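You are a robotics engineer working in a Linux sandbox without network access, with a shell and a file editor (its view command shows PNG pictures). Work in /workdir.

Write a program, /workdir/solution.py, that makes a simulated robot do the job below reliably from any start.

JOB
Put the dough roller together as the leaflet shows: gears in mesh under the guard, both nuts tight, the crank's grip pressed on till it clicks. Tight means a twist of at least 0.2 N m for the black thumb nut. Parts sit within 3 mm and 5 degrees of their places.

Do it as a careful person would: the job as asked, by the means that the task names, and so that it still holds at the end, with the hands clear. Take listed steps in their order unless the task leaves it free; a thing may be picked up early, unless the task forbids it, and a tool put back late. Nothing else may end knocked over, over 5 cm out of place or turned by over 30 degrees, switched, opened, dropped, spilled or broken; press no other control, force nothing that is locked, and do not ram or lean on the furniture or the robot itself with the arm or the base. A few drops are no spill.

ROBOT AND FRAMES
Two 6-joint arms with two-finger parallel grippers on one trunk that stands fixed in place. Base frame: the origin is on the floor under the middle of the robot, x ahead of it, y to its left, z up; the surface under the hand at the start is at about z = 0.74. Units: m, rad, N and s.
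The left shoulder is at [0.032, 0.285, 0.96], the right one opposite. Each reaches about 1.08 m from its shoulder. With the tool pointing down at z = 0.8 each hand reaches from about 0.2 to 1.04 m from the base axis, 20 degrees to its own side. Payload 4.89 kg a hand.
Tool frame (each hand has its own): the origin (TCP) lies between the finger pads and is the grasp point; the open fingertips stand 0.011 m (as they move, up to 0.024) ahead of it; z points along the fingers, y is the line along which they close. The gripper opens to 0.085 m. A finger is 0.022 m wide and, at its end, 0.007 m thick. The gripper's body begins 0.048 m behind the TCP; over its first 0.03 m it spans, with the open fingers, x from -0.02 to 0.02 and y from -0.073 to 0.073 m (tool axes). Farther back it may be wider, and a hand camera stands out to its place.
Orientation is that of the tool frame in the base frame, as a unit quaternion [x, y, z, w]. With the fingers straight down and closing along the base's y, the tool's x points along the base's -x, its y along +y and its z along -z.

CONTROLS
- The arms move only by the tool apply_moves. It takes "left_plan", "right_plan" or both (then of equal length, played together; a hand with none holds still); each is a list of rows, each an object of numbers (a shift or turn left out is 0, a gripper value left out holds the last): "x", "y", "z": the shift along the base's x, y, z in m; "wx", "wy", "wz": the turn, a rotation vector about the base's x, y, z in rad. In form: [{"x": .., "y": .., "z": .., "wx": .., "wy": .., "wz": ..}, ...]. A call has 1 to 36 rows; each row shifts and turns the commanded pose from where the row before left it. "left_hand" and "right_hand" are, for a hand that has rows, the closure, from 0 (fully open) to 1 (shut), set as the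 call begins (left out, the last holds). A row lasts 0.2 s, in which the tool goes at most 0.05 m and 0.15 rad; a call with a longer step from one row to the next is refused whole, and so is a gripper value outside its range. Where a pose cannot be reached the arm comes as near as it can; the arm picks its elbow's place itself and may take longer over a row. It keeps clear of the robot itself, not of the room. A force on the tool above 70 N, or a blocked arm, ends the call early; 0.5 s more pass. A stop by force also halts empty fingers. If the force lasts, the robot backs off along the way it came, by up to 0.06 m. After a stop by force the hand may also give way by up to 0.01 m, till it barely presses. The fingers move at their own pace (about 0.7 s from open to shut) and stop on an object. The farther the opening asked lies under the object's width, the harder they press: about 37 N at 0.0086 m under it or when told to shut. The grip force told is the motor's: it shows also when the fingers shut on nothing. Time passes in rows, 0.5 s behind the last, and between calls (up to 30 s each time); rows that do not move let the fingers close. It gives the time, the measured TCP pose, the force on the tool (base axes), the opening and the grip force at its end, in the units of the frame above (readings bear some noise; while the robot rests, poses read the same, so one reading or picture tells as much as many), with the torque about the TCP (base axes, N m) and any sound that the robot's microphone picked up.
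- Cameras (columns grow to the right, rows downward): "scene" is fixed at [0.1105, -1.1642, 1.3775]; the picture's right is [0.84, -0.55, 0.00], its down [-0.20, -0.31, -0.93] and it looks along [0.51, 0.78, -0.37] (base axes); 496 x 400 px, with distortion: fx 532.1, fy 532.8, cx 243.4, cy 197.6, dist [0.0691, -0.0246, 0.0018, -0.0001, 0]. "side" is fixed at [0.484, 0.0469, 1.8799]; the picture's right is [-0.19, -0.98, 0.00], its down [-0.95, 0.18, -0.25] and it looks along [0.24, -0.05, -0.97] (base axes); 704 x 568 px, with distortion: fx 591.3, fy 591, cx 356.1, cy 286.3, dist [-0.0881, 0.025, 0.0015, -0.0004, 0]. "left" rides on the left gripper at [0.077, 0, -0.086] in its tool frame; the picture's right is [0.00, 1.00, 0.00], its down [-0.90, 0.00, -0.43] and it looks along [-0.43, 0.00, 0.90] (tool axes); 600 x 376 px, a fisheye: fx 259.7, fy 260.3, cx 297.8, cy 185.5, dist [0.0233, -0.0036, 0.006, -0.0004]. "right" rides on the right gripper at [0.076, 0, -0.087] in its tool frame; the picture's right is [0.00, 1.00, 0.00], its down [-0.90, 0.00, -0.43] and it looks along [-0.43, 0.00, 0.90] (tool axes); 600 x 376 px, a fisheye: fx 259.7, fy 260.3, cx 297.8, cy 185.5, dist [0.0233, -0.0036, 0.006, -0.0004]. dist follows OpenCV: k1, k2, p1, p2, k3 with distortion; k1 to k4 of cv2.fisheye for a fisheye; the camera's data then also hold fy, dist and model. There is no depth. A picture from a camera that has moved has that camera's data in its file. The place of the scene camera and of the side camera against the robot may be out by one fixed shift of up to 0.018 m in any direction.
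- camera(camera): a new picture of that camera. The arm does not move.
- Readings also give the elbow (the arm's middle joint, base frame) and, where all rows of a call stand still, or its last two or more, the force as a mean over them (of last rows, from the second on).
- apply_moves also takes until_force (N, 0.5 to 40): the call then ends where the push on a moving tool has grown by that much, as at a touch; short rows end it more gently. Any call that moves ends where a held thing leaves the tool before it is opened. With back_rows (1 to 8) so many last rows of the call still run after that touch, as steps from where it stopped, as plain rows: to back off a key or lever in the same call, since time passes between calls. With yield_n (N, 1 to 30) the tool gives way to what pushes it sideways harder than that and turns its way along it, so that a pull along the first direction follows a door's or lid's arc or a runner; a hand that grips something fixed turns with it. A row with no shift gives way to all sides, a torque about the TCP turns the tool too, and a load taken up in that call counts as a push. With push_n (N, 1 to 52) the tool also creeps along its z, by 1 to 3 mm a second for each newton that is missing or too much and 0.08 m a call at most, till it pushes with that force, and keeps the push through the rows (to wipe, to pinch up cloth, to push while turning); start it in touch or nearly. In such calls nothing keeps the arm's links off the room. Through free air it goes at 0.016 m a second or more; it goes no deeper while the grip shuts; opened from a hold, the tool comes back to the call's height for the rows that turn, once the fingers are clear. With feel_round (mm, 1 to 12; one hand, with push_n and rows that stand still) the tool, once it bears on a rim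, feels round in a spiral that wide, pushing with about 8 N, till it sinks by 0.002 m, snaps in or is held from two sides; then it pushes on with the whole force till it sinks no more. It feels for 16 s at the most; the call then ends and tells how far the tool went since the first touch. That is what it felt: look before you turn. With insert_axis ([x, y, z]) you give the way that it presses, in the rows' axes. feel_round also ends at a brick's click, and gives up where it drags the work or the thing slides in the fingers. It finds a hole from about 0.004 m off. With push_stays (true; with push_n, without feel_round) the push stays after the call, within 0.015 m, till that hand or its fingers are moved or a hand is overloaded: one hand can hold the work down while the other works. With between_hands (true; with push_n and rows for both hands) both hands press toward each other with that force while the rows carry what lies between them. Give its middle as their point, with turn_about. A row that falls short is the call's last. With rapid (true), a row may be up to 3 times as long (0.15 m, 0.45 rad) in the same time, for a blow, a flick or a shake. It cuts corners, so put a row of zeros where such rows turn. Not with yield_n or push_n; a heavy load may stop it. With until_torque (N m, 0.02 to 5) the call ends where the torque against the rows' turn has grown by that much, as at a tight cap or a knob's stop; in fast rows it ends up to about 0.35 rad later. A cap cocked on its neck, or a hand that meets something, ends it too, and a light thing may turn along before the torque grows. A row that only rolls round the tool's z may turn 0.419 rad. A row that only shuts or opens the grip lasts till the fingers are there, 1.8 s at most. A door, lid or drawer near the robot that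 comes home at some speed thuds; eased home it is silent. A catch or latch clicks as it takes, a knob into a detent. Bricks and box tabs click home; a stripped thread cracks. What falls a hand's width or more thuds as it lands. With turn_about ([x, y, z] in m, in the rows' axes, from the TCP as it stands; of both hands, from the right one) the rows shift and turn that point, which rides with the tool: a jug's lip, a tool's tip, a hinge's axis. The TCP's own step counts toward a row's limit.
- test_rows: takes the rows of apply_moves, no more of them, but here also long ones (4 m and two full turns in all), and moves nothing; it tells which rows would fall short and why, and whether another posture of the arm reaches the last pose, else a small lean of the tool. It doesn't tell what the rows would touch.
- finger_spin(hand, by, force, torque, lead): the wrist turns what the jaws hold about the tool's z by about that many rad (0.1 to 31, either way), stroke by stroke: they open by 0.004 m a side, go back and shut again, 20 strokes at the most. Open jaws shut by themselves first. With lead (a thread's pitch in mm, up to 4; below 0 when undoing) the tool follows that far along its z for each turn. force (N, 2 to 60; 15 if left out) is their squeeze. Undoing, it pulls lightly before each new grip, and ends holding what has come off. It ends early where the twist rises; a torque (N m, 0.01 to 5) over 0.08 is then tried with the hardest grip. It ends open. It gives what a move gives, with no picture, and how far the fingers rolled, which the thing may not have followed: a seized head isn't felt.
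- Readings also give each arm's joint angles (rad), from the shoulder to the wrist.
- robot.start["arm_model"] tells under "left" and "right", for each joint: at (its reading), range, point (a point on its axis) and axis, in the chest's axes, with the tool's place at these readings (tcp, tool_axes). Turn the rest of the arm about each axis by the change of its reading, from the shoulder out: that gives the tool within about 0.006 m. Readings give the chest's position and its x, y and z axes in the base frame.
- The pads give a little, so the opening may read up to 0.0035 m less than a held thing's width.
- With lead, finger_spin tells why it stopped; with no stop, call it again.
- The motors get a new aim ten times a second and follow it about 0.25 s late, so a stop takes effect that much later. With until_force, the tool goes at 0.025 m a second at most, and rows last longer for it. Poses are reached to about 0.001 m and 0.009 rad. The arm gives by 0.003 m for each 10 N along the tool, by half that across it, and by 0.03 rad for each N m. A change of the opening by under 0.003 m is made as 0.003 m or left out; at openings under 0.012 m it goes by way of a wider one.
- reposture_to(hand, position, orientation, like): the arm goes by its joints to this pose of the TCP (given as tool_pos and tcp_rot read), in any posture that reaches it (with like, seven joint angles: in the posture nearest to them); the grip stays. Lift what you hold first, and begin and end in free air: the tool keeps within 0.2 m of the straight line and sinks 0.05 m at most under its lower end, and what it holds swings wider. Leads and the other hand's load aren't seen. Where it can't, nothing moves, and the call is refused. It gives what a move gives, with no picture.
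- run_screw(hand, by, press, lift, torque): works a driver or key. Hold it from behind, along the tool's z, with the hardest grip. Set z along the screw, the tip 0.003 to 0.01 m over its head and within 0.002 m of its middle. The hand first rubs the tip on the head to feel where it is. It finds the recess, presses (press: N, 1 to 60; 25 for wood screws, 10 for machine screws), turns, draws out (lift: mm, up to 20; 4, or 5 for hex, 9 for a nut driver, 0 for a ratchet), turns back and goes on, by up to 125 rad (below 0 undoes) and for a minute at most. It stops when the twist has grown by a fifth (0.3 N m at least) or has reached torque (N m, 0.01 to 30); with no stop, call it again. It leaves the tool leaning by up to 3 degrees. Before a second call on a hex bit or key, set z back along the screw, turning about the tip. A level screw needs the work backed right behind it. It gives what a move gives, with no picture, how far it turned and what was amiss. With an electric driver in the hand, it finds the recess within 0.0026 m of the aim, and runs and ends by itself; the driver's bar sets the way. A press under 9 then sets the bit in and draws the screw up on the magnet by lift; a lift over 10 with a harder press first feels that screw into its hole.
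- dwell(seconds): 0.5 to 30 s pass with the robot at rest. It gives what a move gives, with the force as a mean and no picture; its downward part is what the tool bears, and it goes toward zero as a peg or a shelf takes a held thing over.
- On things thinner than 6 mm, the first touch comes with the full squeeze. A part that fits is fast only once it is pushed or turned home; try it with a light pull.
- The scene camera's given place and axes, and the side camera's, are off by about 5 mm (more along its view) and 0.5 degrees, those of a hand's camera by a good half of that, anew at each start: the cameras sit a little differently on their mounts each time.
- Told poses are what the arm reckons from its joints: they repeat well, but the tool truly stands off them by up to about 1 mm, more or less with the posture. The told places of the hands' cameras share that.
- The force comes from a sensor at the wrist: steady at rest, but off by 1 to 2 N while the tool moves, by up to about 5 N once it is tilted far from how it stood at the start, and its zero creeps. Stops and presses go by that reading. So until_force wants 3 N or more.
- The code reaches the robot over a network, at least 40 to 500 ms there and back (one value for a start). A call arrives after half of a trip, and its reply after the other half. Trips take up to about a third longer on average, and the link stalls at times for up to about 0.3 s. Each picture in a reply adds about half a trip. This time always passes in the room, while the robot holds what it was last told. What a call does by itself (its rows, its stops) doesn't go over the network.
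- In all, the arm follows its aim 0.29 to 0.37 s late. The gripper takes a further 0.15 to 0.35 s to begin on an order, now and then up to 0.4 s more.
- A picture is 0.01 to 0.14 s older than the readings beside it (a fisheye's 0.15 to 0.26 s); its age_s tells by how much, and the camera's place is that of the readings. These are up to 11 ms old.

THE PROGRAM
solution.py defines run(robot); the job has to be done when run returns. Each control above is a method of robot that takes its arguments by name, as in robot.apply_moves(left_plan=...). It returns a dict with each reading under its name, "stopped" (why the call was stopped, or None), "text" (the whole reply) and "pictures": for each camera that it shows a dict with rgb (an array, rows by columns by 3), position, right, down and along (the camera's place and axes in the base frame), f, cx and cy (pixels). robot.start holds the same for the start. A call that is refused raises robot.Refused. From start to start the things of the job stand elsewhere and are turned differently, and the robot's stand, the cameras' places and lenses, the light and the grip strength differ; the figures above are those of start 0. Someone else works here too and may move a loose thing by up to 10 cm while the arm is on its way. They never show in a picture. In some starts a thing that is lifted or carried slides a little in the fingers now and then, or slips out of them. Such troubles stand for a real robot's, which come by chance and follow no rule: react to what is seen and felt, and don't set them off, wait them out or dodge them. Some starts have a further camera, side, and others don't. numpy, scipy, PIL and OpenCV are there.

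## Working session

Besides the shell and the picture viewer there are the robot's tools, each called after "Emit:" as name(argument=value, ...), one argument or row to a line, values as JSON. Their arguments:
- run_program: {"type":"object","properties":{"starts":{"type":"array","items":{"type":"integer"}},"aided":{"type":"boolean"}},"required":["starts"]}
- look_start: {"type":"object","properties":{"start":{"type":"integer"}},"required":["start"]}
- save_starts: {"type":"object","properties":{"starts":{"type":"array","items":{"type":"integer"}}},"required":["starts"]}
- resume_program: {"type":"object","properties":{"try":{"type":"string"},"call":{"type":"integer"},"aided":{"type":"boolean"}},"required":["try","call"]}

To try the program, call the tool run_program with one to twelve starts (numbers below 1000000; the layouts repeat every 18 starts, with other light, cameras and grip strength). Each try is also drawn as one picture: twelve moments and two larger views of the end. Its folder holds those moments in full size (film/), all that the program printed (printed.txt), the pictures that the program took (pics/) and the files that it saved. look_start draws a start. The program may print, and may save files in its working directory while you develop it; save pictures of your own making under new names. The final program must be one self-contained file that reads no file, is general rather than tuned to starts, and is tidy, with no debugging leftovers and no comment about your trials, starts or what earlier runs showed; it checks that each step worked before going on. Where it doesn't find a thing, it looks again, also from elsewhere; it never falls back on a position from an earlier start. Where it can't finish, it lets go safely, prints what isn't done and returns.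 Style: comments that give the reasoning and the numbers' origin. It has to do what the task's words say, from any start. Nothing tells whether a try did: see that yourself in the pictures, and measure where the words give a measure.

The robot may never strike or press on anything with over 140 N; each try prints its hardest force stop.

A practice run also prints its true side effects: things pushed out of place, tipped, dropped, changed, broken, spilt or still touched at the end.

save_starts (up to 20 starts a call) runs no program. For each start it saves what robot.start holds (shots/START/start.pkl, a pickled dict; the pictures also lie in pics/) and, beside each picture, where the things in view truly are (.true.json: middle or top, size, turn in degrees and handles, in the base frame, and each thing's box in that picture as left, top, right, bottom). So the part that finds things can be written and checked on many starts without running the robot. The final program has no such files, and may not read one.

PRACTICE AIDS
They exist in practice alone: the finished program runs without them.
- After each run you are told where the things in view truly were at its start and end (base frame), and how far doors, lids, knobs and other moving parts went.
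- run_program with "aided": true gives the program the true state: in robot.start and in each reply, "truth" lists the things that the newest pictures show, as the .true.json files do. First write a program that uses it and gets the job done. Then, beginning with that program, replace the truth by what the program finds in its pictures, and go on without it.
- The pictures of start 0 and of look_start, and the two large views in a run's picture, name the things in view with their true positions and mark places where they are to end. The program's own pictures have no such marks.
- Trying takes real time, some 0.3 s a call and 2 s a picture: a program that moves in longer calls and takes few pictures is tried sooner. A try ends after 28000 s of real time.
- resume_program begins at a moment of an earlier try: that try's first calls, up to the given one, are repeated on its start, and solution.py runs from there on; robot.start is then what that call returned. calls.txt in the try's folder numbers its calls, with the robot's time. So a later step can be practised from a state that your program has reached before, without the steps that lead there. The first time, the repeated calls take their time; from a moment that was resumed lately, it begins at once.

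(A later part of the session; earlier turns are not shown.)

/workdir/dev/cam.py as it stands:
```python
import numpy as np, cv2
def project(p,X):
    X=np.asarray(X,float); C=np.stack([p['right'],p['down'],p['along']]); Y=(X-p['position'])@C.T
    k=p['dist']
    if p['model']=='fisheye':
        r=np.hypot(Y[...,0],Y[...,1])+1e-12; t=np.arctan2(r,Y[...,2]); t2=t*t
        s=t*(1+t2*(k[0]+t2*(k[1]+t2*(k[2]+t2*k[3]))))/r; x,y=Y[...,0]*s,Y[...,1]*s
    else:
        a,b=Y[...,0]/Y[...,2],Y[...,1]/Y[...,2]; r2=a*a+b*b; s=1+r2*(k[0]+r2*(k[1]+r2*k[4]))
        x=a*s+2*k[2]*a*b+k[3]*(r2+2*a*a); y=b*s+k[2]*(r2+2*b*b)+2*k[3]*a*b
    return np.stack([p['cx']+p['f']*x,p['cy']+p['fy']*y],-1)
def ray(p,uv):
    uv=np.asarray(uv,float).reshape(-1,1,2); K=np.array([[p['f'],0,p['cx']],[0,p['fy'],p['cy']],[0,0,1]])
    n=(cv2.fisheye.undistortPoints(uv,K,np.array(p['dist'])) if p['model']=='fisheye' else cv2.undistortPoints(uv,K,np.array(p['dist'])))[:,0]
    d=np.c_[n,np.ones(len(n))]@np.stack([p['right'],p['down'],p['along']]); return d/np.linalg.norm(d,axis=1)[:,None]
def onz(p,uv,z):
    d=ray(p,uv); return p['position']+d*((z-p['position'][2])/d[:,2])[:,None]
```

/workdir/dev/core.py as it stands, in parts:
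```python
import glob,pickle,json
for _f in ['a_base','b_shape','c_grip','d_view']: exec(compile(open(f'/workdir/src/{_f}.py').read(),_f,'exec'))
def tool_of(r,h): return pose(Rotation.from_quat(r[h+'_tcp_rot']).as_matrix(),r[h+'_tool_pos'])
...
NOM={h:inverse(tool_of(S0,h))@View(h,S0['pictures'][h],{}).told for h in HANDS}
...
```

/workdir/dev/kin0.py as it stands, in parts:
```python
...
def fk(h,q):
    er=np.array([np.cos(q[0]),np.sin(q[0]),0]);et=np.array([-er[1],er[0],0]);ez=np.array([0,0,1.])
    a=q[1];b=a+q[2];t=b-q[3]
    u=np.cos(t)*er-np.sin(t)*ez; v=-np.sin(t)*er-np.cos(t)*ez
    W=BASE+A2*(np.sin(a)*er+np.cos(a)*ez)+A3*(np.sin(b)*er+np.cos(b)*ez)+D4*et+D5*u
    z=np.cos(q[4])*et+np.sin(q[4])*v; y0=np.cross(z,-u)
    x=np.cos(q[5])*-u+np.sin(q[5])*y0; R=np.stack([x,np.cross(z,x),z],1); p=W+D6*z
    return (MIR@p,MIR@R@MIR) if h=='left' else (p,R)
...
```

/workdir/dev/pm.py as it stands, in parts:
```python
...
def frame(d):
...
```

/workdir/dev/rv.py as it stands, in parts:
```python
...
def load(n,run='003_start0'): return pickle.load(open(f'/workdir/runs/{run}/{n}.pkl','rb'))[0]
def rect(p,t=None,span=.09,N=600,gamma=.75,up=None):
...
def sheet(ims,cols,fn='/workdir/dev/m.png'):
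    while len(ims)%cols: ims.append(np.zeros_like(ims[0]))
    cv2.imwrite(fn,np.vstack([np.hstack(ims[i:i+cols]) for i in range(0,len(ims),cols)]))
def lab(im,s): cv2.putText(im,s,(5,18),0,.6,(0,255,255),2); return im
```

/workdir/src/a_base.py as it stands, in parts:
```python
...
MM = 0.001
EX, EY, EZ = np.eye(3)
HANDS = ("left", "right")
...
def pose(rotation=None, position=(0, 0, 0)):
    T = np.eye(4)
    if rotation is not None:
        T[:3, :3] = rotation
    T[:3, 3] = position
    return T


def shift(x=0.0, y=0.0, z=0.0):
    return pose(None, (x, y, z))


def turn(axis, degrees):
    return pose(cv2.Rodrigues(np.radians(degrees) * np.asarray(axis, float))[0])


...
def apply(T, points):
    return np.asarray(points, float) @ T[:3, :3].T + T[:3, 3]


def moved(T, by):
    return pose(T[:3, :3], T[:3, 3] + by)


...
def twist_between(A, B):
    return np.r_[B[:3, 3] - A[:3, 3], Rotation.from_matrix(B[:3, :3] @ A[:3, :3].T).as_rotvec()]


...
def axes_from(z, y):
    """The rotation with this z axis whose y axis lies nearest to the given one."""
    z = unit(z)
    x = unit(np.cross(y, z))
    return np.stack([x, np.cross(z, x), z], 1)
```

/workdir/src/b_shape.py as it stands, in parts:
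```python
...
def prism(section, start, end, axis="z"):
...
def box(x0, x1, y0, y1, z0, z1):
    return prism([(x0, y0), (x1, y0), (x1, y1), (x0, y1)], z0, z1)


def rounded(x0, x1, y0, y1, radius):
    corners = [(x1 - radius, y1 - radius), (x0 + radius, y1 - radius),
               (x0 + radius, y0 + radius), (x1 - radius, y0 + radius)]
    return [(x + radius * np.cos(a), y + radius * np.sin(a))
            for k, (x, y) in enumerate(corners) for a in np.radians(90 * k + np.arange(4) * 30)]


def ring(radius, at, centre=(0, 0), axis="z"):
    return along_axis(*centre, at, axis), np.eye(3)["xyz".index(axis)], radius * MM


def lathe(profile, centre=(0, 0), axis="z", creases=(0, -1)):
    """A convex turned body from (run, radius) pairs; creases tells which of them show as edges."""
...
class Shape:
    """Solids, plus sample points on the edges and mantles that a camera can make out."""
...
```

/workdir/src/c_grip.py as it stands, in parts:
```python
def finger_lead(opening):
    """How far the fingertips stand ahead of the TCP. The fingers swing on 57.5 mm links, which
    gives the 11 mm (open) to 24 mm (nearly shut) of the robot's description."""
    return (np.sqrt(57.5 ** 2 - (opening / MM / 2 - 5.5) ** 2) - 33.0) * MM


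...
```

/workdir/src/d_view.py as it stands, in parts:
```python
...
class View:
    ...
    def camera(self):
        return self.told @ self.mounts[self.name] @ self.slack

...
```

Emit:
run_program(
  starts=[0],
  aided=true,
)

```text
start 0: the program ran to its end; ended at 312 s after 159 calls; force stops 1, the hardest at 70 N; side effects: none; picture: runs/004_start0/film.png
truly, at the start (base frame, m): blue roller frame middle [0.799, 0.034, 0.833], turned -1.0 degrees; long drive roller middle [0.77, 0.283, 0.769], turned 64.0 degrees; short top roller middle [0.842, 0.27, 0.769], turned 67.0 degrees; top plate middle [0.711, -0.354, 0.76], turned -95.0 degrees; red gear guard middle [0.906, -0.511, 0.813], turned -80.0 degrees; bronze bearing block middle [0.593, -0.309, 0.758], turned -124.0 degrees; black keeper block middle [0.605, -0.22, 0.753], turned 166.0 degrees; white dough table middle [0.859, -0.218, 0.798], turned -93.0 degrees; bronze bearing block middle [0.683, -0.113, 0.758], turned -99.0 degrees; black keeper block middle [0.881, -0.387, 0.753], turned -50.0 degrees; white dough table middle [1.008, -0.308, 0.798], turned 37.0 degrees; roller crank middle [0.581, 0.243, 0.76], turned 114.0 degrees; black thumb nut middle [0.915, 0.297, 0.747], turned -135.0 degrees; black thumb nut middle [0.66, 0.212, 0.747], turned -103.0 degrees; walnut crank grip middle [0.619, 0.106, 0.751], turned 172.0 degrees; beech parts board middle [0.707, -0.399, 0.754], turned -95.0 degrees
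truly, at the end (base frame, m): blue roller frame middle [0.799, 0.027, 0.833], turned 0.0 degrees; long drive roller middle [0.77, 0.284, 0.769], turned 178.0 degrees; short top roller middle [0.842, 0.27, 0.769], turned 64.0 degrees; top plate middle [0.711, -0.355, 0.76], turned -95.0 degrees; red gear guard middle [0.905, -0.511, 0.813], turned -80.0 degrees; bronze bearing block middle [0.593, -0.309, 0.758], turned -124.0 degrees; black keeper block middle [0.604, -0.22, 0.753], turned 166.0 degrees; white dough table middle [0.859, -0.218, 0.798], turned -93.0 degrees; bronze bearing block middle [0.691, -0.119, 0.758], turned -118.0 degrees; black keeper block middle [0.881, -0.387, 0.753], turned -50.0 degrees; white dough table middle [1.008, -0.308, 0.798], turned 37.0 degrees; roller crank middle [0.576, 0.254, 0.76], turned 107.0 degrees; black thumb nut middle [0.915, 0.297, 0.747], turned -135.0 degrees; black thumb nut middle [0.651, 0.212, 0.747], turned 16.0 degrees; walnut crank grip middle [0.621, 0.116, 0.751], turned 82.0 degrees; beech parts board middle [0.806, 0.279, 0.748], turned -92.0 degrees
[0.9041, -0.5112, 1.0001] F [-0.2, -0.5, 0.4] M [0.09, -0.02, -0.01] w 0.0547 36.4 None []
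push0 [0.7818, 0.1579, 0.7717] F [1.4, -0.1, -0.6] M [0.0, 0.21, 0.03] w 0.0 29.5 None []
push [0.7821, 0.1541, 0.7718] F [0.5, -0.6, -0.9] M [0.07, 0.08, 0.02] w 0.0 30.1 None []
push [0.7817, 0.1519, 0.7718] F [1.1, -0.1, -1.5] M [0.02, 0.19, 0.03] w 0.0 29.1 None []
push [0.7819, 0.1481, 0.7709] F [1.8, -0.1, -0.6] M [0.02, 0.26, 0.03] w 0.0 30.0 None []
push [0.7821, 0.1443, 0.771] F [1.6, 0.4, -1.3] M [-0.07, 0.25, 0.04] w 0.0 29.6 None []
push [0.7819, 0.1421, 0.771] F [0.8, 0.4, -1.0] M [-0.05, 0.13, 0.01] w 0.0 29.7 None []
push [0.7826, 0.1397, 0.7711] F [1.0, 3.3, -0.5] M [0.05, 0.09, 0.03] w 0.0 29.7 None []
push [0.7826, 0.1395, 0.7712] F [-1.5, 9.0, -0.1] M [0.17, 0.12, 0.0] w 0.0 29.6 None []
push [0.7826, 0.1394, 0.7712] F [-3.6, 18.3, 1.2] M [0.21, 0.14, 0.01] w 0.0 29.7 None []
push [0.783, 0.1365, 0.7716] F [-0.3, 16.0, 0.3] M [0.34, 0.2, 0.04] w 0.0 30.1 None []
push [0.7828, 0.133, 0.7718] F [0.1, 16.8, 2.0] M [0.12, 0.31, 0.06] w 0.0 29.8 None []
clock: 311.8
left_tool_pos: [0.7819, 0.1564, 1.0532]
left_tcp_rot: [-0.657, 0.751, 0.053, -0.038]
left_wrist_force: [1.5, 0.2, -1.6]
left_moment: [-0.03, 0.22, 0.03]
left_grip_width: 0.0
left_finger_force: 30.1
left_joint angles: [0.178, 0.784, 0.0, 0.672, 1.325, 1.578, 1.614]
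left_elbow: [0.354, 0.3599, 1.261]
right_tool_pos: [0.6002, -0.4991, 1.0996]
right_tcp_rot: [0.643, 0.766, 0.001, 0.0]
right_wrist_force: [-0.5, 0.6, 0.5]
right_moment: [-0.08, -0.07, 0.01]
right_grip_width: 0.08
right_finger_force: 0.0
right_joint angles: [-0.394, 0.093, 0.0, 1.585, 1.677, 1.567, 1.0]
right_elbow: [0.0989, -0.429, 1.383]
left joints allow a turn about the tool's z of: [4.538, -1.396]
chest position: [0.0001, 0.0, 0.9601]
chest axes: [[1.0, 0.0, -0.0002], [0.0, 1.0, 0.0], [0.0002, 0.0, 1.0]]
stops so far: 1, the hardest at 70 N
dict_keys(['stopped', 'text', 'clock', 'left_tool_pos', 'left_tcp_rot', 'left_wrist_force', 'left_moment', 'left_grip_width', 'left_finger_force', 'left_joint angles', 'left_elbow', 'right_tool_pos', 'right_tcp_rot', 'right_wrist_force', 'right_moment', 'right_grip_width', 'right_finger_force', 'right_joint angles', 'right_elbow', "left joints allow a turn about the tool's z of", 'chest position', 'chest axes', 'stops so far', 'truth', 'pictures'])
{'name': 'blue roller frame', 'centre': [0.799, 0.027, 0.833], 'size': [0.228, 0.19, 0.187], 'yaw': 0.0, 'tilt': 0, 'foot_top_z': [0.74, 0.927]}
```

```bash
cd /workdir; head -32 runs/004_start0/printed.txt; cd dev; python3 -c "
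from rv import *
r='004_start0'
ims=[lab(rect(load(n,r),span=s,N=400)[0],n) for n,s in [('crank_under',.1),('nut_under',.06),('grip_under',.07)]]
ims+=[lab(np.ascontiguousarray(cv2.resize(load(n+'_1',r)['rgb'][:,112:488,::-1],(400,400))),n) for n in 'long nut crank grip bronze keeper plate table guard'.split()]
sheet(ims,4)"
```

```text
[array([ 0.23357445,  0.86506549,  1.67960437, -1.10397527,  0.45556854,
       -0.55397231]), array([ 0.23357445,  0.41960525,  2.19884263,  2.11139541, -0.45556854,
        2.58762035])]
long before [0.7699, 0.265, 0.7832] F [-0.1, -0.4, 0.2] M [0.05, -0.02, 0.01] w 0.0553 0.2 None []
long shut [0.77, 0.265, 0.7832] F [-0.2, -0.6, 0.5] M [0.07, -0.03, 0.01] w 0.0336 36.7 None []
long lifted [0.769, 0.2651, 0.9999] F [0.3, 0.6, -4.5] M [-0.14, 0.05, -0.02] w 0.0336 36.4 None []
nut before [0.6595, 0.2122, 0.7683] F [-0.3, 0.8, 0.7] M [-0.12, -0.03, 0.01] w 0.0452 0.0 None []
nut shut [0.6595, 0.2122, 0.7683] F [-0.1, 0.6, 0.5] M [-0.09, -0.01, 0.0] w 0.0253 36.8 None []
nut lifted [0.6588, 0.2123, 1.0] F [-0.2, 0.1, 0.3] M [-0.02, -0.02, -0.02] w 0.0253 36.8 None []
stopped stopped in row 5 (left hand): the force on the tool passed its limit at 70 N (the readings are from after the stop); the commanded pose is now the measured one
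crank before [0.5664, 0.2707, 0.7678] F [0.3, -0.6, -0.1] M [0.07, 0.04, 0.0] w 0.0452 0.1 None []
crank shut [0.5664, 0.2707, 0.7678] F [0.3, -0.5, -0.1] M [0.06, 0.05, 0.0] w 0.0239 36.8 None []
crank lifted [0.5661, 0.2702, 0.9994] F [0.1, 0.3, -0.7] M [-0.05, 0.0, -0.02] w 0.0239 37.3 None []
grip before [0.6218, 0.1119, 0.7692] F [0.2, -0.9, 1.4] M [0.09, 0.03, 0.03] w 0.0448 0.0 None []
grip shut [0.6218, 0.1119, 0.7692] F [0.2, -0.8, 1.3] M [0.1, 0.03, 0.03] w 0.0228 36.7 None []
grip lifted [0.6217, 0.1111, 1.0019] F [0.3, -0.1, -0.2] M [0.0, 0.05, 0.02] w 0.0228 36.4 None []
bronze before [0.6835, -0.1134, 0.7826] F [-0.1, -0.1, 1.8] M [0.0, -0.02, 0.01] w 0.0401 0.1 None []
bronze shut [0.6836, -0.1134, 0.7826] F [-0.7, 0.2, 2.3] M [-0.04, -0.07, 0.0] w 0.0207 36.6 None []
stopped stopped in row 5 (right hand): the held thing left the tool; the commanded pose is now the measured one
bronze lifted [0.6829, -0.1133, 0.9828] F [0.0, -0.1, -0.1] M [0.01, 0.0, 0.0] w 0.0 30.3 stopped in row 5 (right hand): the held thing left the tool; the commanded pose is now the measured one ['heard']
keeper before [0.6043, -0.2202, 0.7792] F [0.1, -0.5, 0.9] M [0.08, 0.01, 0.02] w 0.0401 0.1 None []
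keeper shut [0.6043, -0.2202, 0.7792] F [0.2, -0.4, 0.9] M [0.07, 0.05, 0.02] w 0.0207 36.9 None []
keeper lifted [0.6038, -0.2201, 1.0001] F [0.0, -0.1, 0.1] M [0.0, -0.01, 0.0] w 0.0207 36.3 None []
plate before [0.71, -0.3542, 0.7728] F [-0.9, 0.2, 1.4] M [-0.04, -0.12, 0.01] w 0.0796 0.0 None []
plate shut [0.7099, -0.3542, 0.7729] F [-0.6, 0.4, 1.5] M [0.02, -0.05, 0.02] w 0.056 36.4 None []
plate lifted [0.7099, -0.3549, 1.0] F [-0.3, 0.3, -1.8] M [-0.04, -0.04, -0.01] w 0.056 36.8 None []
table before [0.8553, -0.2853, 0.8649] F [-0.6, 0.8, 0.7] M [-0.12, -0.09, 0.02] w 0.0296 0.1 None []
table shut [0.8553, -0.2853, 0.8649] F [-0.7, 0.9, 0.8] M [-0.12, -0.11, 0.01] w 0.004 33.1 None []
table lifted [0.8555, -0.2855, 1.0001] F [-0.1, -0.3, -0.8] M [-0.02, -0.02, -0.01] w 0.004 33.4 None []
guard before [0.9038, -0.5115, 0.8793] F [-0.1, -0.1, 1.2] M [0.02, 0.01, 0.02] w 0.0808 0.0 None []
guard shut [0.9038, -0.5115, 0.8794] F [-0.4, 0.0, 0.6] M [-0.02, -0.04, 0.02] w 0.0547 36.5 None []
guard lifted [0.9041, -0.5112, 1.0001] F [-0.2, -0.5, 0.4] M [0.09, -0.02, -0.01] w 0.0547 36.4 None []
```

View /workdir/dev/m.png

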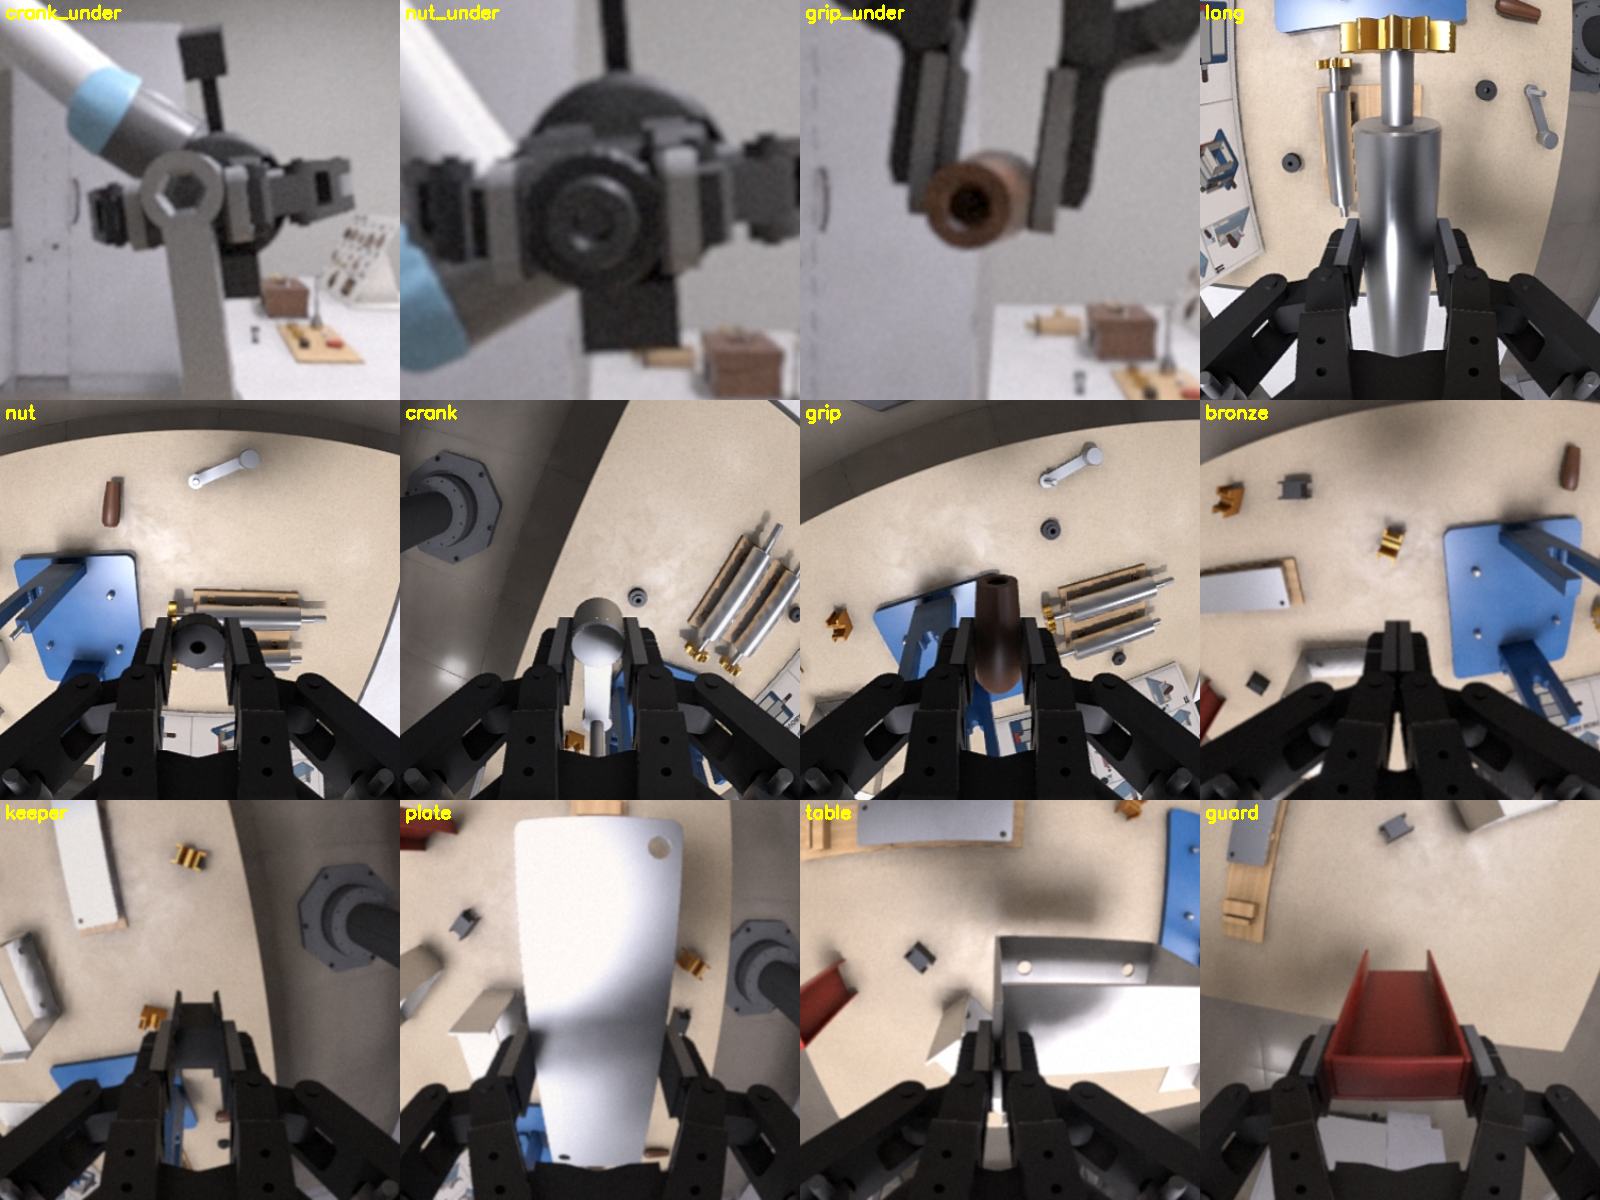

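```bash
cd /workdir/src; cat > e_parts.py <<'E'


# ---------------------------------------------------------------------------------------------
# The parts. All sizes (mm) were measured by fitting these shapes to close-up pictures.
# The frame's origin is on the table midway between the posts; its x runs to the gears' end.
# ---------------------------------------------------------------------------------------------

BASE_TOP, LEDGE, POST_TOP, STUD_TOP, PLATE_TOP = 14.0, 104.0, 166.0, 186.5, 174.0
POST_X, STUD_Y = 82.0, 20.0
DRIVE_AXIS, TOP_AXIS = 97.5, 133.0
HUB_FACE, CRANK_THROW, CRANK_THICKNESS = -94.0, 68.0, 9.0


def notched(side, seat, top, half_width, chamfer, x0, x1):
    """One side of a shaft's seat: a wall with a chamfered lip and a bevel at its foot."""
    wall = [(6.4, seat), (half_width, seat), (half_width, top), (6.4 + chamfer, top), (6.4, top - chamfer)]
    bevel = [(6.4, seat), (3.0, seat), (6.4, seat + 3.4)]
    return [prism([(side * y, z) for y, z in section], x0, x1, "x") for section in (wall, bevel)]


def frame_shape():
    solids = [prism(rounded(-97.8, 129.8, -94.9, 94.9, 11.5), 0, BASE_TOP + 0.1),
              box(98.6, 113.6, -23.9, 23.9, BASE_TOP + 0.1, 28.3),
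              box(118.9, 124.2, -20, 20, BASE_TOP + 0.1, 28.3)]
    for s in (1, -1):
        x0, x1 = s * 75.4, s * 88.6
        solids += [box(x0, x1, -27.85, 27.85, BASE_TOP + 0.1, 91.3),
                   lathe([(POST_TOP, 3), (STUD_TOP - 1, 3), (STUD_TOP, 2)], (s * POST_X, -s * STUD_Y), creases=(2,))]
        for t in (1, -1):
            prong = [(12.1, LEDGE), (27.85, LEDGE), (27.85, POST_TOP), (14.1, POST_TOP), (12.1, POST_TOP - 2)]
            solids += [prism([(t * y, z) for y, z in prong], x0, x1, "x"),
                       lathe([(BASE_TOP, 4.9), (26, 4.9), (29, 3.1)], (s * 45, t * 60), creases=(0, 1)),
                       *notched(t, 91.3, LEDGE, 27.85, 2, x0, x1)]
    return Shape(solids, step=3)


def roller_shape(drive):
    """Along x as in the frame. A tooth points along z; so does a flat of the drive roller's hexagon."""
    solids = [lathe([(-71.6, 15.9), (-70.7, 16.9), (70.7, 16.9), (71.6, 15.9)], axis="x", creases=(1, 2)),
              lathe([(71.6, 6), (96.9, 6)], axis="x"),
              lathe([(HUB_FACE if drive else -92.3, 6), (-71.6, 6)], axis="x"),
              lathe([(96.9, 14), (106.9, 14)], axis="x", creases=())]
    if drive:
        corner = np.arange(6) * np.pi / 3
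        solids.append(prism(5.8 * np.c_[np.cos(corner), np.sin(corner)], -114, HUB_FACE, "x"))
    tooth = np.array([(13.5, -2.6), (17, -2.3), (20.2, -0.7), (20.2, 0.7), (17, 2.3), (13.5, 2.6)])
    solids += [prism(tooth @ turn(EZ, 30 * k)[:2, :2], 96.9, 106.9, "x") for k in range(12)]
    return Shape(solids, step=2.5)


def block_shape(height, seat=None):
    solids = [box(-10.45, 10.45, -11.25, 11.25, 0, seat or height)]
    for t in (1, -1):
        solids += [box(s * 7.55, s * 10.45, t * 11.25, t * 17.15, 0, height) for s in (1, -1)]
        if seat:
            solids += notched(t, seat, height, 11.25, 2.6, -10.45, 10.45)
    return Shape(solids, step=1.5)


def guard_shape():
    """Open below and toward -x."""
    return Shape([box(7.5, 10.5, -27.4, 27.4, 0, 146), box(-10.5, 7.5, -24.4, 24.4, 143, 146),
                  box(-10.5, 7.5, 24.4, 27.4, 0, 146), box(-10.5, 7.5, -27.4, -24.4, 0, 146)], step=3)


def plate_shape():
    return Shape([prism(rounded(-91.9, 91.9, -28, 28, 4), 0, 8)],
                 [ring(radius, z, (s * POST_X, -s * STUD_Y)) for s in (1, -1) for z, radius in ((8, 3.4), (0, 4.5))],
                 step=2.5)


def nut_shape():
    return Shape([lathe([(5, 12.95), (14.4, 12.95)]), lathe([(0, 7.8), (5, 7.8)], creases=(0,))],
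                 [ring(3.5, 14.4), ring(4.0, 0)], step=1.5)


def dough_table_shape():
    return Shape([box(-64.9, 64.9, -26, 26, 0, 3), box(-64.9, 64.9, -26, 26, 95.5, 98.5),
                  box(64.9, 68.9, -26, 26, 0, 116), box(-68.9, -64.9, -26, 26, 0, 116)],
                 [ring(5.4, z, (s * 45, 0)) for s in (1, -1) for z in (0, 3)], step=3)


def crank_shape():
    """The hub's socket opens toward -z; the arm runs along x."""
    return Shape([lathe([(0, 11.95), (21.8, 11.95), (22.6, 11.15)], creases=(0, 1)),
                  box(10, 61.5, -7, 7, 0, 8.8), lathe([(0, 9), (8.8, 9)], (CRANK_THROW, 0)),
                  lathe([(8.8, 4), (38.7, 4), (39.7, 3)], (CRANK_THROW, 0), creases=(0, 2))], step=1.5)


def grip_shape():
    """The bore opens toward -z."""
    return Shape([lathe([(0, 8.95), (32, 11.45), (49.8, 11.45), (55.9, 7.85)])], [ring(4.3, 0)], step=1.5)


def rack_shape():
    """The board under the rollers, which lie along its x."""
    return Shape([box(-75, 75, -65, 65, 0, 8)], step=5)


def plate_board_shape():
    """The board under the top plate, with a holder at its +x end."""
    return Shape([box(-150, 150, -33, 33, 0, 8), box(97, 127, -23, 23, 8, 28)], step=5)


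def leaflet_shape():
    """A card that leans back, along +x, from its lower edge, with a foot behind it."""
    return Shape([prism([(0, 0), (3, 0), (144, 264), (141, 265)], -210, 210, "y"),
                  box(3, 190, -210, 210, 0, 3)], step=12)
E
cat > g_kin.py <<'E'


# ---------------------------------------------------------------------------------------------
# The arms' geometry, and what they would hit
# ---------------------------------------------------------------------------------------------

# Link lengths and the right arm's base as robot.start["arm_model"] gives them. The left arm is
# the right one's mirror image. Joints are counted without the dummy third reading.
UPPER_ARM, FOREARM, WRIST_SIDE, WRIST_DROP, HAND_LENGTH = 0.425, 0.392, 0.134, 0.100, 0.242
ARM_BASE = np.array([0.06, -0.42, 0.96])
MIRROR = {"left": np.diag([1.0, -1, 1, 1]), "right": np.eye(4)}
# Inside the true ranges by a margin, and clear of the straight elbow and the straight wrist,
# where small tool moves take large joint moves.
JOINT_LOW = np.array([-1.6, -1.2, 0.22, -1.05, 0.3, -2.98])
JOINT_HIGH = np.array([1.9, 1.8, 2.75, 4.6, np.pi - 0.3, 2.98])
# The hand camera's nominal place: 76 mm to the side, 86 mm back, pitched by 25.5 degrees.
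CAMERA_ON_TOOL = shift(0.076, 0, -0.086) @ turn(EY, -25.5) @ turn(EZ, 90)
FULL_OPENING = 0.085


def arm_points(hand, q):
    """The tool's pose, and the shoulder, elbow and wrist points of the links' centre lines."""
    out, side = np.array([np.cos(q[0]), np.sin(q[0]), 0]), np.array([-np.sin(q[0]), np.cos(q[0]), 0])
    pitch = q[1] + q[2] - q[3]
    elbow = ARM_BASE + UPPER_ARM * (np.sin(q[1]) * out + np.cos(q[1]) * EZ)
    wrist = elbow + FOREARM * (np.sin(q[1] + q[2]) * out + np.cos(q[1] + q[2]) * EZ)
    drop, below = np.cos(pitch) * out - np.sin(pitch) * EZ, -np.sin(pitch) * out - np.cos(pitch) * EZ
    centre = wrist + WRIST_SIDE * side + WRIST_DROP * drop
    z = np.cos(q[4]) * side + np.sin(q[4]) * below
    y0 = np.sin(q[4]) * side - np.cos(q[4]) * below
    x, y = -np.cos(q[5]) * drop + np.sin(q[5]) * y0, np.sin(q[5]) * drop + np.cos(q[5]) * y0
    points = np.array([ARM_BASE + 0.138 * side, elbow + 0.138 * side, elbow, wrist, wrist - 0.02 * side,
                       wrist + WRIST_SIDE * side - 0.02 * drop, centre])
    mirror = MIRROR[hand]
    return mirror @ pose(np.stack([x, y, z], 1), centre + HAND_LENGTH * z) @ mirror, apply(mirror, points)


def tool_at(hand, q):
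    return arm_points(hand, q)[0]


def joints_for(hand, tool):
    """The joints that put the tool there, elbow up and wrist as at the start; None if out of reach."""
    T = MIRROR[hand] @ tool @ MIRROR[hand]
    z = T[:3, 2]
    centre = T[:3, 3] - HAND_LENGTH * z - ARM_BASE
    span = np.hypot(centre[0], centre[1])
    if span < 2 * WRIST_SIDE:
        return None
    heading = np.arctan2(centre[1], centre[0]) - np.arcsin(WRIST_SIDE / span)
    out, side = np.array([np.cos(heading), np.sin(heading), 0]), np.array([-np.sin(heading), np.cos(heading), 0])
    pitch = np.arctan2(-z @ out, -z[2])
    drop, below = np.cos(pitch) * out - np.sin(pitch) * EZ, -np.sin(pitch) * out - np.cos(pitch) * EZ
    wrist = centre - WRIST_DROP * drop
    r, h = wrist @ out, wrist[2]
    cosine = (r * r + h * h - UPPER_ARM ** 2 - FOREARM ** 2) / (2 * UPPER_ARM * FOREARM)
    if abs(cosine) > 1:
        return None
    elbow = np.arccos(cosine)
    shoulder = np.arctan2(r, h) - np.arctan2(FOREARM * np.sin(elbow), UPPER_ARM + FOREARM * cosine)
    bend = np.arccos(np.clip(z @ side, -1, 1))
    roll = np.arctan2(T[:3, 0] @ (np.sin(bend) * side - np.cos(bend) * below), -T[:3, 0] @ drop)
    q = np.array([heading, shoulder, elbow, shoulder + elbow - pitch, bend, roll])
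    return q if (q > JOINT_LOW).all() and (q < JOINT_HIGH).all() else None


_HAND_SPHERES = {}


def hand_spheres(opening):
    """Gripper, camera and last wrist link as spheres (x, y, z, radius) in the tool frame."""
    key = int(round(opening / MM))
    if key not in _HAND_SPHERES:
        inner, tip = key / 2, finger_lead(key * MM) / MM
        rows = [(0, 0, z, 42) for z in range(-115, -280, -30)]
        rows += [(82, 0, -98, 26), (58, 0, -118, 15), (0, 0, -80, 20)]
        for s in (1, -1):
            rows += [(x, s * (inner + 3.7), z, 3.7) for x in (-7.3, 0, 7.3)
                     for z in np.linspace(tip - 33.8, tip - 3.7, 6)]
            rows += [(x, s * (inner + y), tip - 0.5, 0.5) for x in (-10.5, 10.5) for y in (0.5, 6.5)]
            rows += [(x, s * (inner + 9), tip - back, 5) for x in (-3, 3) for back in (24, 31, 38)]
            rows += [(x, s * (inner + y), tip - back, 7.5) for x in (-6.5, 6.5) for y, back in ((16, 46), (25.5, 51))]
            rows += [(x, s * (13 + t * (inner - 5.5)), -77.5 + t * (tip + 33), 6.5)
                     for x in (-13, 0, 13) for t in np.linspace(0, 1, 6)]
            rows += [(0, s * (55 + inner / 6), -64 - inner * 0.56, 14), (0, s * 35, -85, 20),
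                     (0, s * (40 + inner * 0.6), -55 - inner * 0.2, 13)]
        _HAND_SPHERES[key] = np.array(rows, float) * MM
    return _HAND_SPHERES[key]


def placed(T, spheres):
    return np.c_[apply(T, spheres[:, :3]), spheres[:, 3]]


def link_spheres(points):
    """The arm's links as spheres, a few mm stouter than they look in the pictures."""
    links = [(0, 1, 0.065, 7), (2, 3, 0.05, 9), (4, 5, 0.046, 4), (5, 6, 0.046, 4)]
    return np.concatenate([np.c_[np.linspace(points[a], points[b], count), np.full(count, radius)]
                           for a, b, radius, count in links])


def body_spheres(hand, q, opening):
    tool, points = arm_points(hand, q)
    return np.r_[placed(tool, hand_spheres(opening)), link_spheres(points)]


def sphere_gap(a, b):
    apart = np.linalg.norm(a[:, None, :3] - b[None, :, :3], axis=2)
    return (apart - a[:, 3:] - b[:, 3]).min()


class Obstacles:
    """The table's plane, boxes (pose, half sizes) and the spheres of the other arm."""

    # The robot's description allows no contact with itself; this much is kept between the arms.
    ARM_GAP = 0.025

    def __init__(self, floor, boxes, other_arm=None):
        self.floor = floor
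        self.other_arm = None if other_arm is None else other_arm[other_arm[:, 3] > 0.007]
        self.axes = np.concatenate([T[:3, :3] for T, _ in boxes], 1).astype(np.float32)
        self.centres = np.concatenate([T[:3, 3] @ T[:3, :3] for T, _ in boxes]).astype(np.float32)
        self.halves = np.concatenate([half for _, half in boxes]).astype(np.float32)

    def clearance(self, spheres, with_floor=True):
        outside = np.abs(spheres[:, :3].astype(np.float32) @ self.axes - self.centres) - self.halves
        squares = np.maximum(outside, 0) ** 2
        nearest = np.sqrt((squares[:, 0::3] + squares[:, 1::3] + squares[:, 2::3]).min(1))
        if with_floor:
            nearest = np.minimum(nearest, spheres[:, 2] - self.floor)
        gap = (nearest - spheres[:, 3]).min()
        large = spheres[spheres[:, 3] > 0.007]
        if self.other_arm is not None and len(large):
            gap = min(gap, sphere_gap(large, self.other_arm) - self.ARM_GAP)
        return gap


def shape_boxes(shape, T, grow=0.0):
    return [(T @ shift(*(s.corners.min(0) + s.corners.max(0)) / 2), np.ptp(s.corners, axis=0) / 2 + grow)
            for s in shape.solids]
E
cd ../dev; sed -i "s/\['a_base','b_shape','c_grip','d_view'\]/['a_base','b_shape','c_grip','d_view','e_parts','g_kin']/" core.py; python3 - <<'E'
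from core import *
exec(open('kin0.py').read())
rng=np.random.default_rng(0)
for k in range(4):
  q=JOINT_LOW+(JOINT_HIGH-JOINT_LOW)*rng.uniform(.3,.7,6)
  for h in HANDS:
    T=tool_at(h,q);p,R=fk(h,q);print(np.abs(T-pose(R,p)).max().round(6),np.abs(joints_for(h,T)-q).max().round(6))
print(np.round(CAMERA_ON_TOOL,4),np.round(NOM['left'],4))
import time;t=time.time();S=[frame_shape(),roller_shape(1),block_shape(35.4,22.8),guard_shape(),plate_shape(),nut_shape(),dough_table_shape(),crank_shape(),grip_shape(),leaflet_shape()];print(time.time()-t,[(len(s.edges),s.planes.shape) for s in S])
E
cat > /workdir/dev/survey_run.py <<'E'
import pickle,time
def run(robot):
    t0=time.time();last=[robot.start];log=[]
    def tool(h): r=last[0];return pose(Rotation.from_quat(r[h+'_tcp_rot']).as_matrix(),r[h+'_tool_pos'])
    def Q(h): return np.delete(np.array(last[0][h+'_joint angles']),2)
    def jm(h,q1):
        q0=Q(h);n=1
        while 1:
            P=[tool_at(h,q0+(q1-q0)*k/n) for k in range(n+1)];st=[twist_between(a,b) for a,b in zip(P,P[1:])]
            if all(np.linalg.norm(s[:3])<.048 and np.linalg.norm(s[3:])<.145 for s in st):break
            n+=1
        rows=[dict(zip(['x','y','z','wx','wy','wz'],map(float,s))) for s in st]+[{'x':0.}]*2
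        while rows: last[0]=robot.apply_moves(**{h+'_plan':rows[:36]});rows=rows[36:]
        if last[0]['stopped']:print(last[0]['stopped'])
    def shot(h,tag):
        p=robot.camera(camera=h)['pictures'][h];log.append((h,tag,p,tool(h),last[0][h+'_grip_width']))
    DOWN=turn(EY,180)
    def at(h,x,y,z,tilt=0): return joints_for(h,shift(x,y*(1 if h=='left' else -1),z)@turn(EY,-tilt)@DOWN)
    for h in HANDS:
        T=tool(h);jm(h,joints_for(h,moved(T,(0,0,1.13-T[2,3]))));jm(h,at(h,.3,.62,1.2))
    f=[t for t in robot.start['truth'] if 'frame' in t['name']][0];c=np.array(f['centre']);c[2]=.80
    for h in HANDS:
        for x,y,tilt in[(.38,.46,0),(.62,.46,0),(.86,.46,15),(.86,.14,15),(.62,.14,0),(.38,.14,0)]:
            jm(h,at(h,x,y,1.13,tilt));shot(h,'survey')
        base=apply(MIRROR[h],ARM_BASE);az0=np.degrees(np.arctan2(*(base-c)[1::-1]))
        for daz,el,roll in[(0,80,0),(0,75,100),(0,75,-100),(45,50,0),(-45,50,0),(0,50,150)]:
            for more in(0,.04,.08):
                d=-(turn(EZ,az0+daz)@turn(EY,-el))[:3,0];up=(turn(EZ,az0+daz)@turn(EY,-el))[:3,2]
                T=pose(axes_from(d,np.cross(d,up)),c-d*(.33+more))@turn(EZ,roll+180*(el>60))@turn(EY,8)@shift(-.076,0,.086)
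                q=joints_for(h,T)
                if q is not None and body_spheres(h,q,.085)[:,2].min()>.96 and (T[0,3]>.62 or c[0]<.8):break
            else: print('no view',h,daz,el,roll);continue
            up_=q.copy();up_[[1,3]]-=.15;jm(h,up_);jm(h,q);shot(h,'cal');jm(h,up_)
        jm(h,at(h,.3,.62,1.2))
    pickle.dump((log,robot.start['truth']),open('log.pkl','wb'))
    for k in range(12):
        last[0]=robot.apply_moves(left_plan=[{'x':.0002*(1 if k<6 else -1),'wx':.001},{'x':0.}]);print(last[0]['left_tool_pos'],last[0]['left_tcp_rot'])
    print('real',time.time()-t0)
E
cd /workdir; cat src/a_base.py src/b_shape.py src/c_grip.py src/g_kin.py dev/survey_run.py > solution.py
```

```text
0.0 0.0
0.0 0.0
0.0 0.0
0.0 0.0
0.0 0.0
0.0 0.0
0.0 0.0
0.0 0.0
[[ 0.     -0.9026 -0.4305  0.076 ]
 [ 1.      0.      0.      0.    ]
 [ 0.     -0.4305  0.9026 -0.086 ]
 [ 0.      0.      0.      1.    ]] [[-1.900e-03 -9.022e-01 -4.314e-01  7.760e-02]
 [ 1.000e+00 -2.100e-03 -0.000e+00  2.000e-04]
 [-9.000e-04 -4.314e-01  9.022e-01 -8.540e-02]
 [ 0.000e+00  0.000e+00  0.000e+00  1.000e+00]]
0.1688387393951416 [(1728, (23, 26, 4)), (528, (17, 38, 4)), (604, (9, 7, 4)), (544, (4, 6, 4)), (428, (1, 18, 4)), (173, (2, 14, 4)), (908, (4, 6, 4)), (371, (4, 26, 4)), (88, (1, 38, 4)), (341, (2, 6, 4))]
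```

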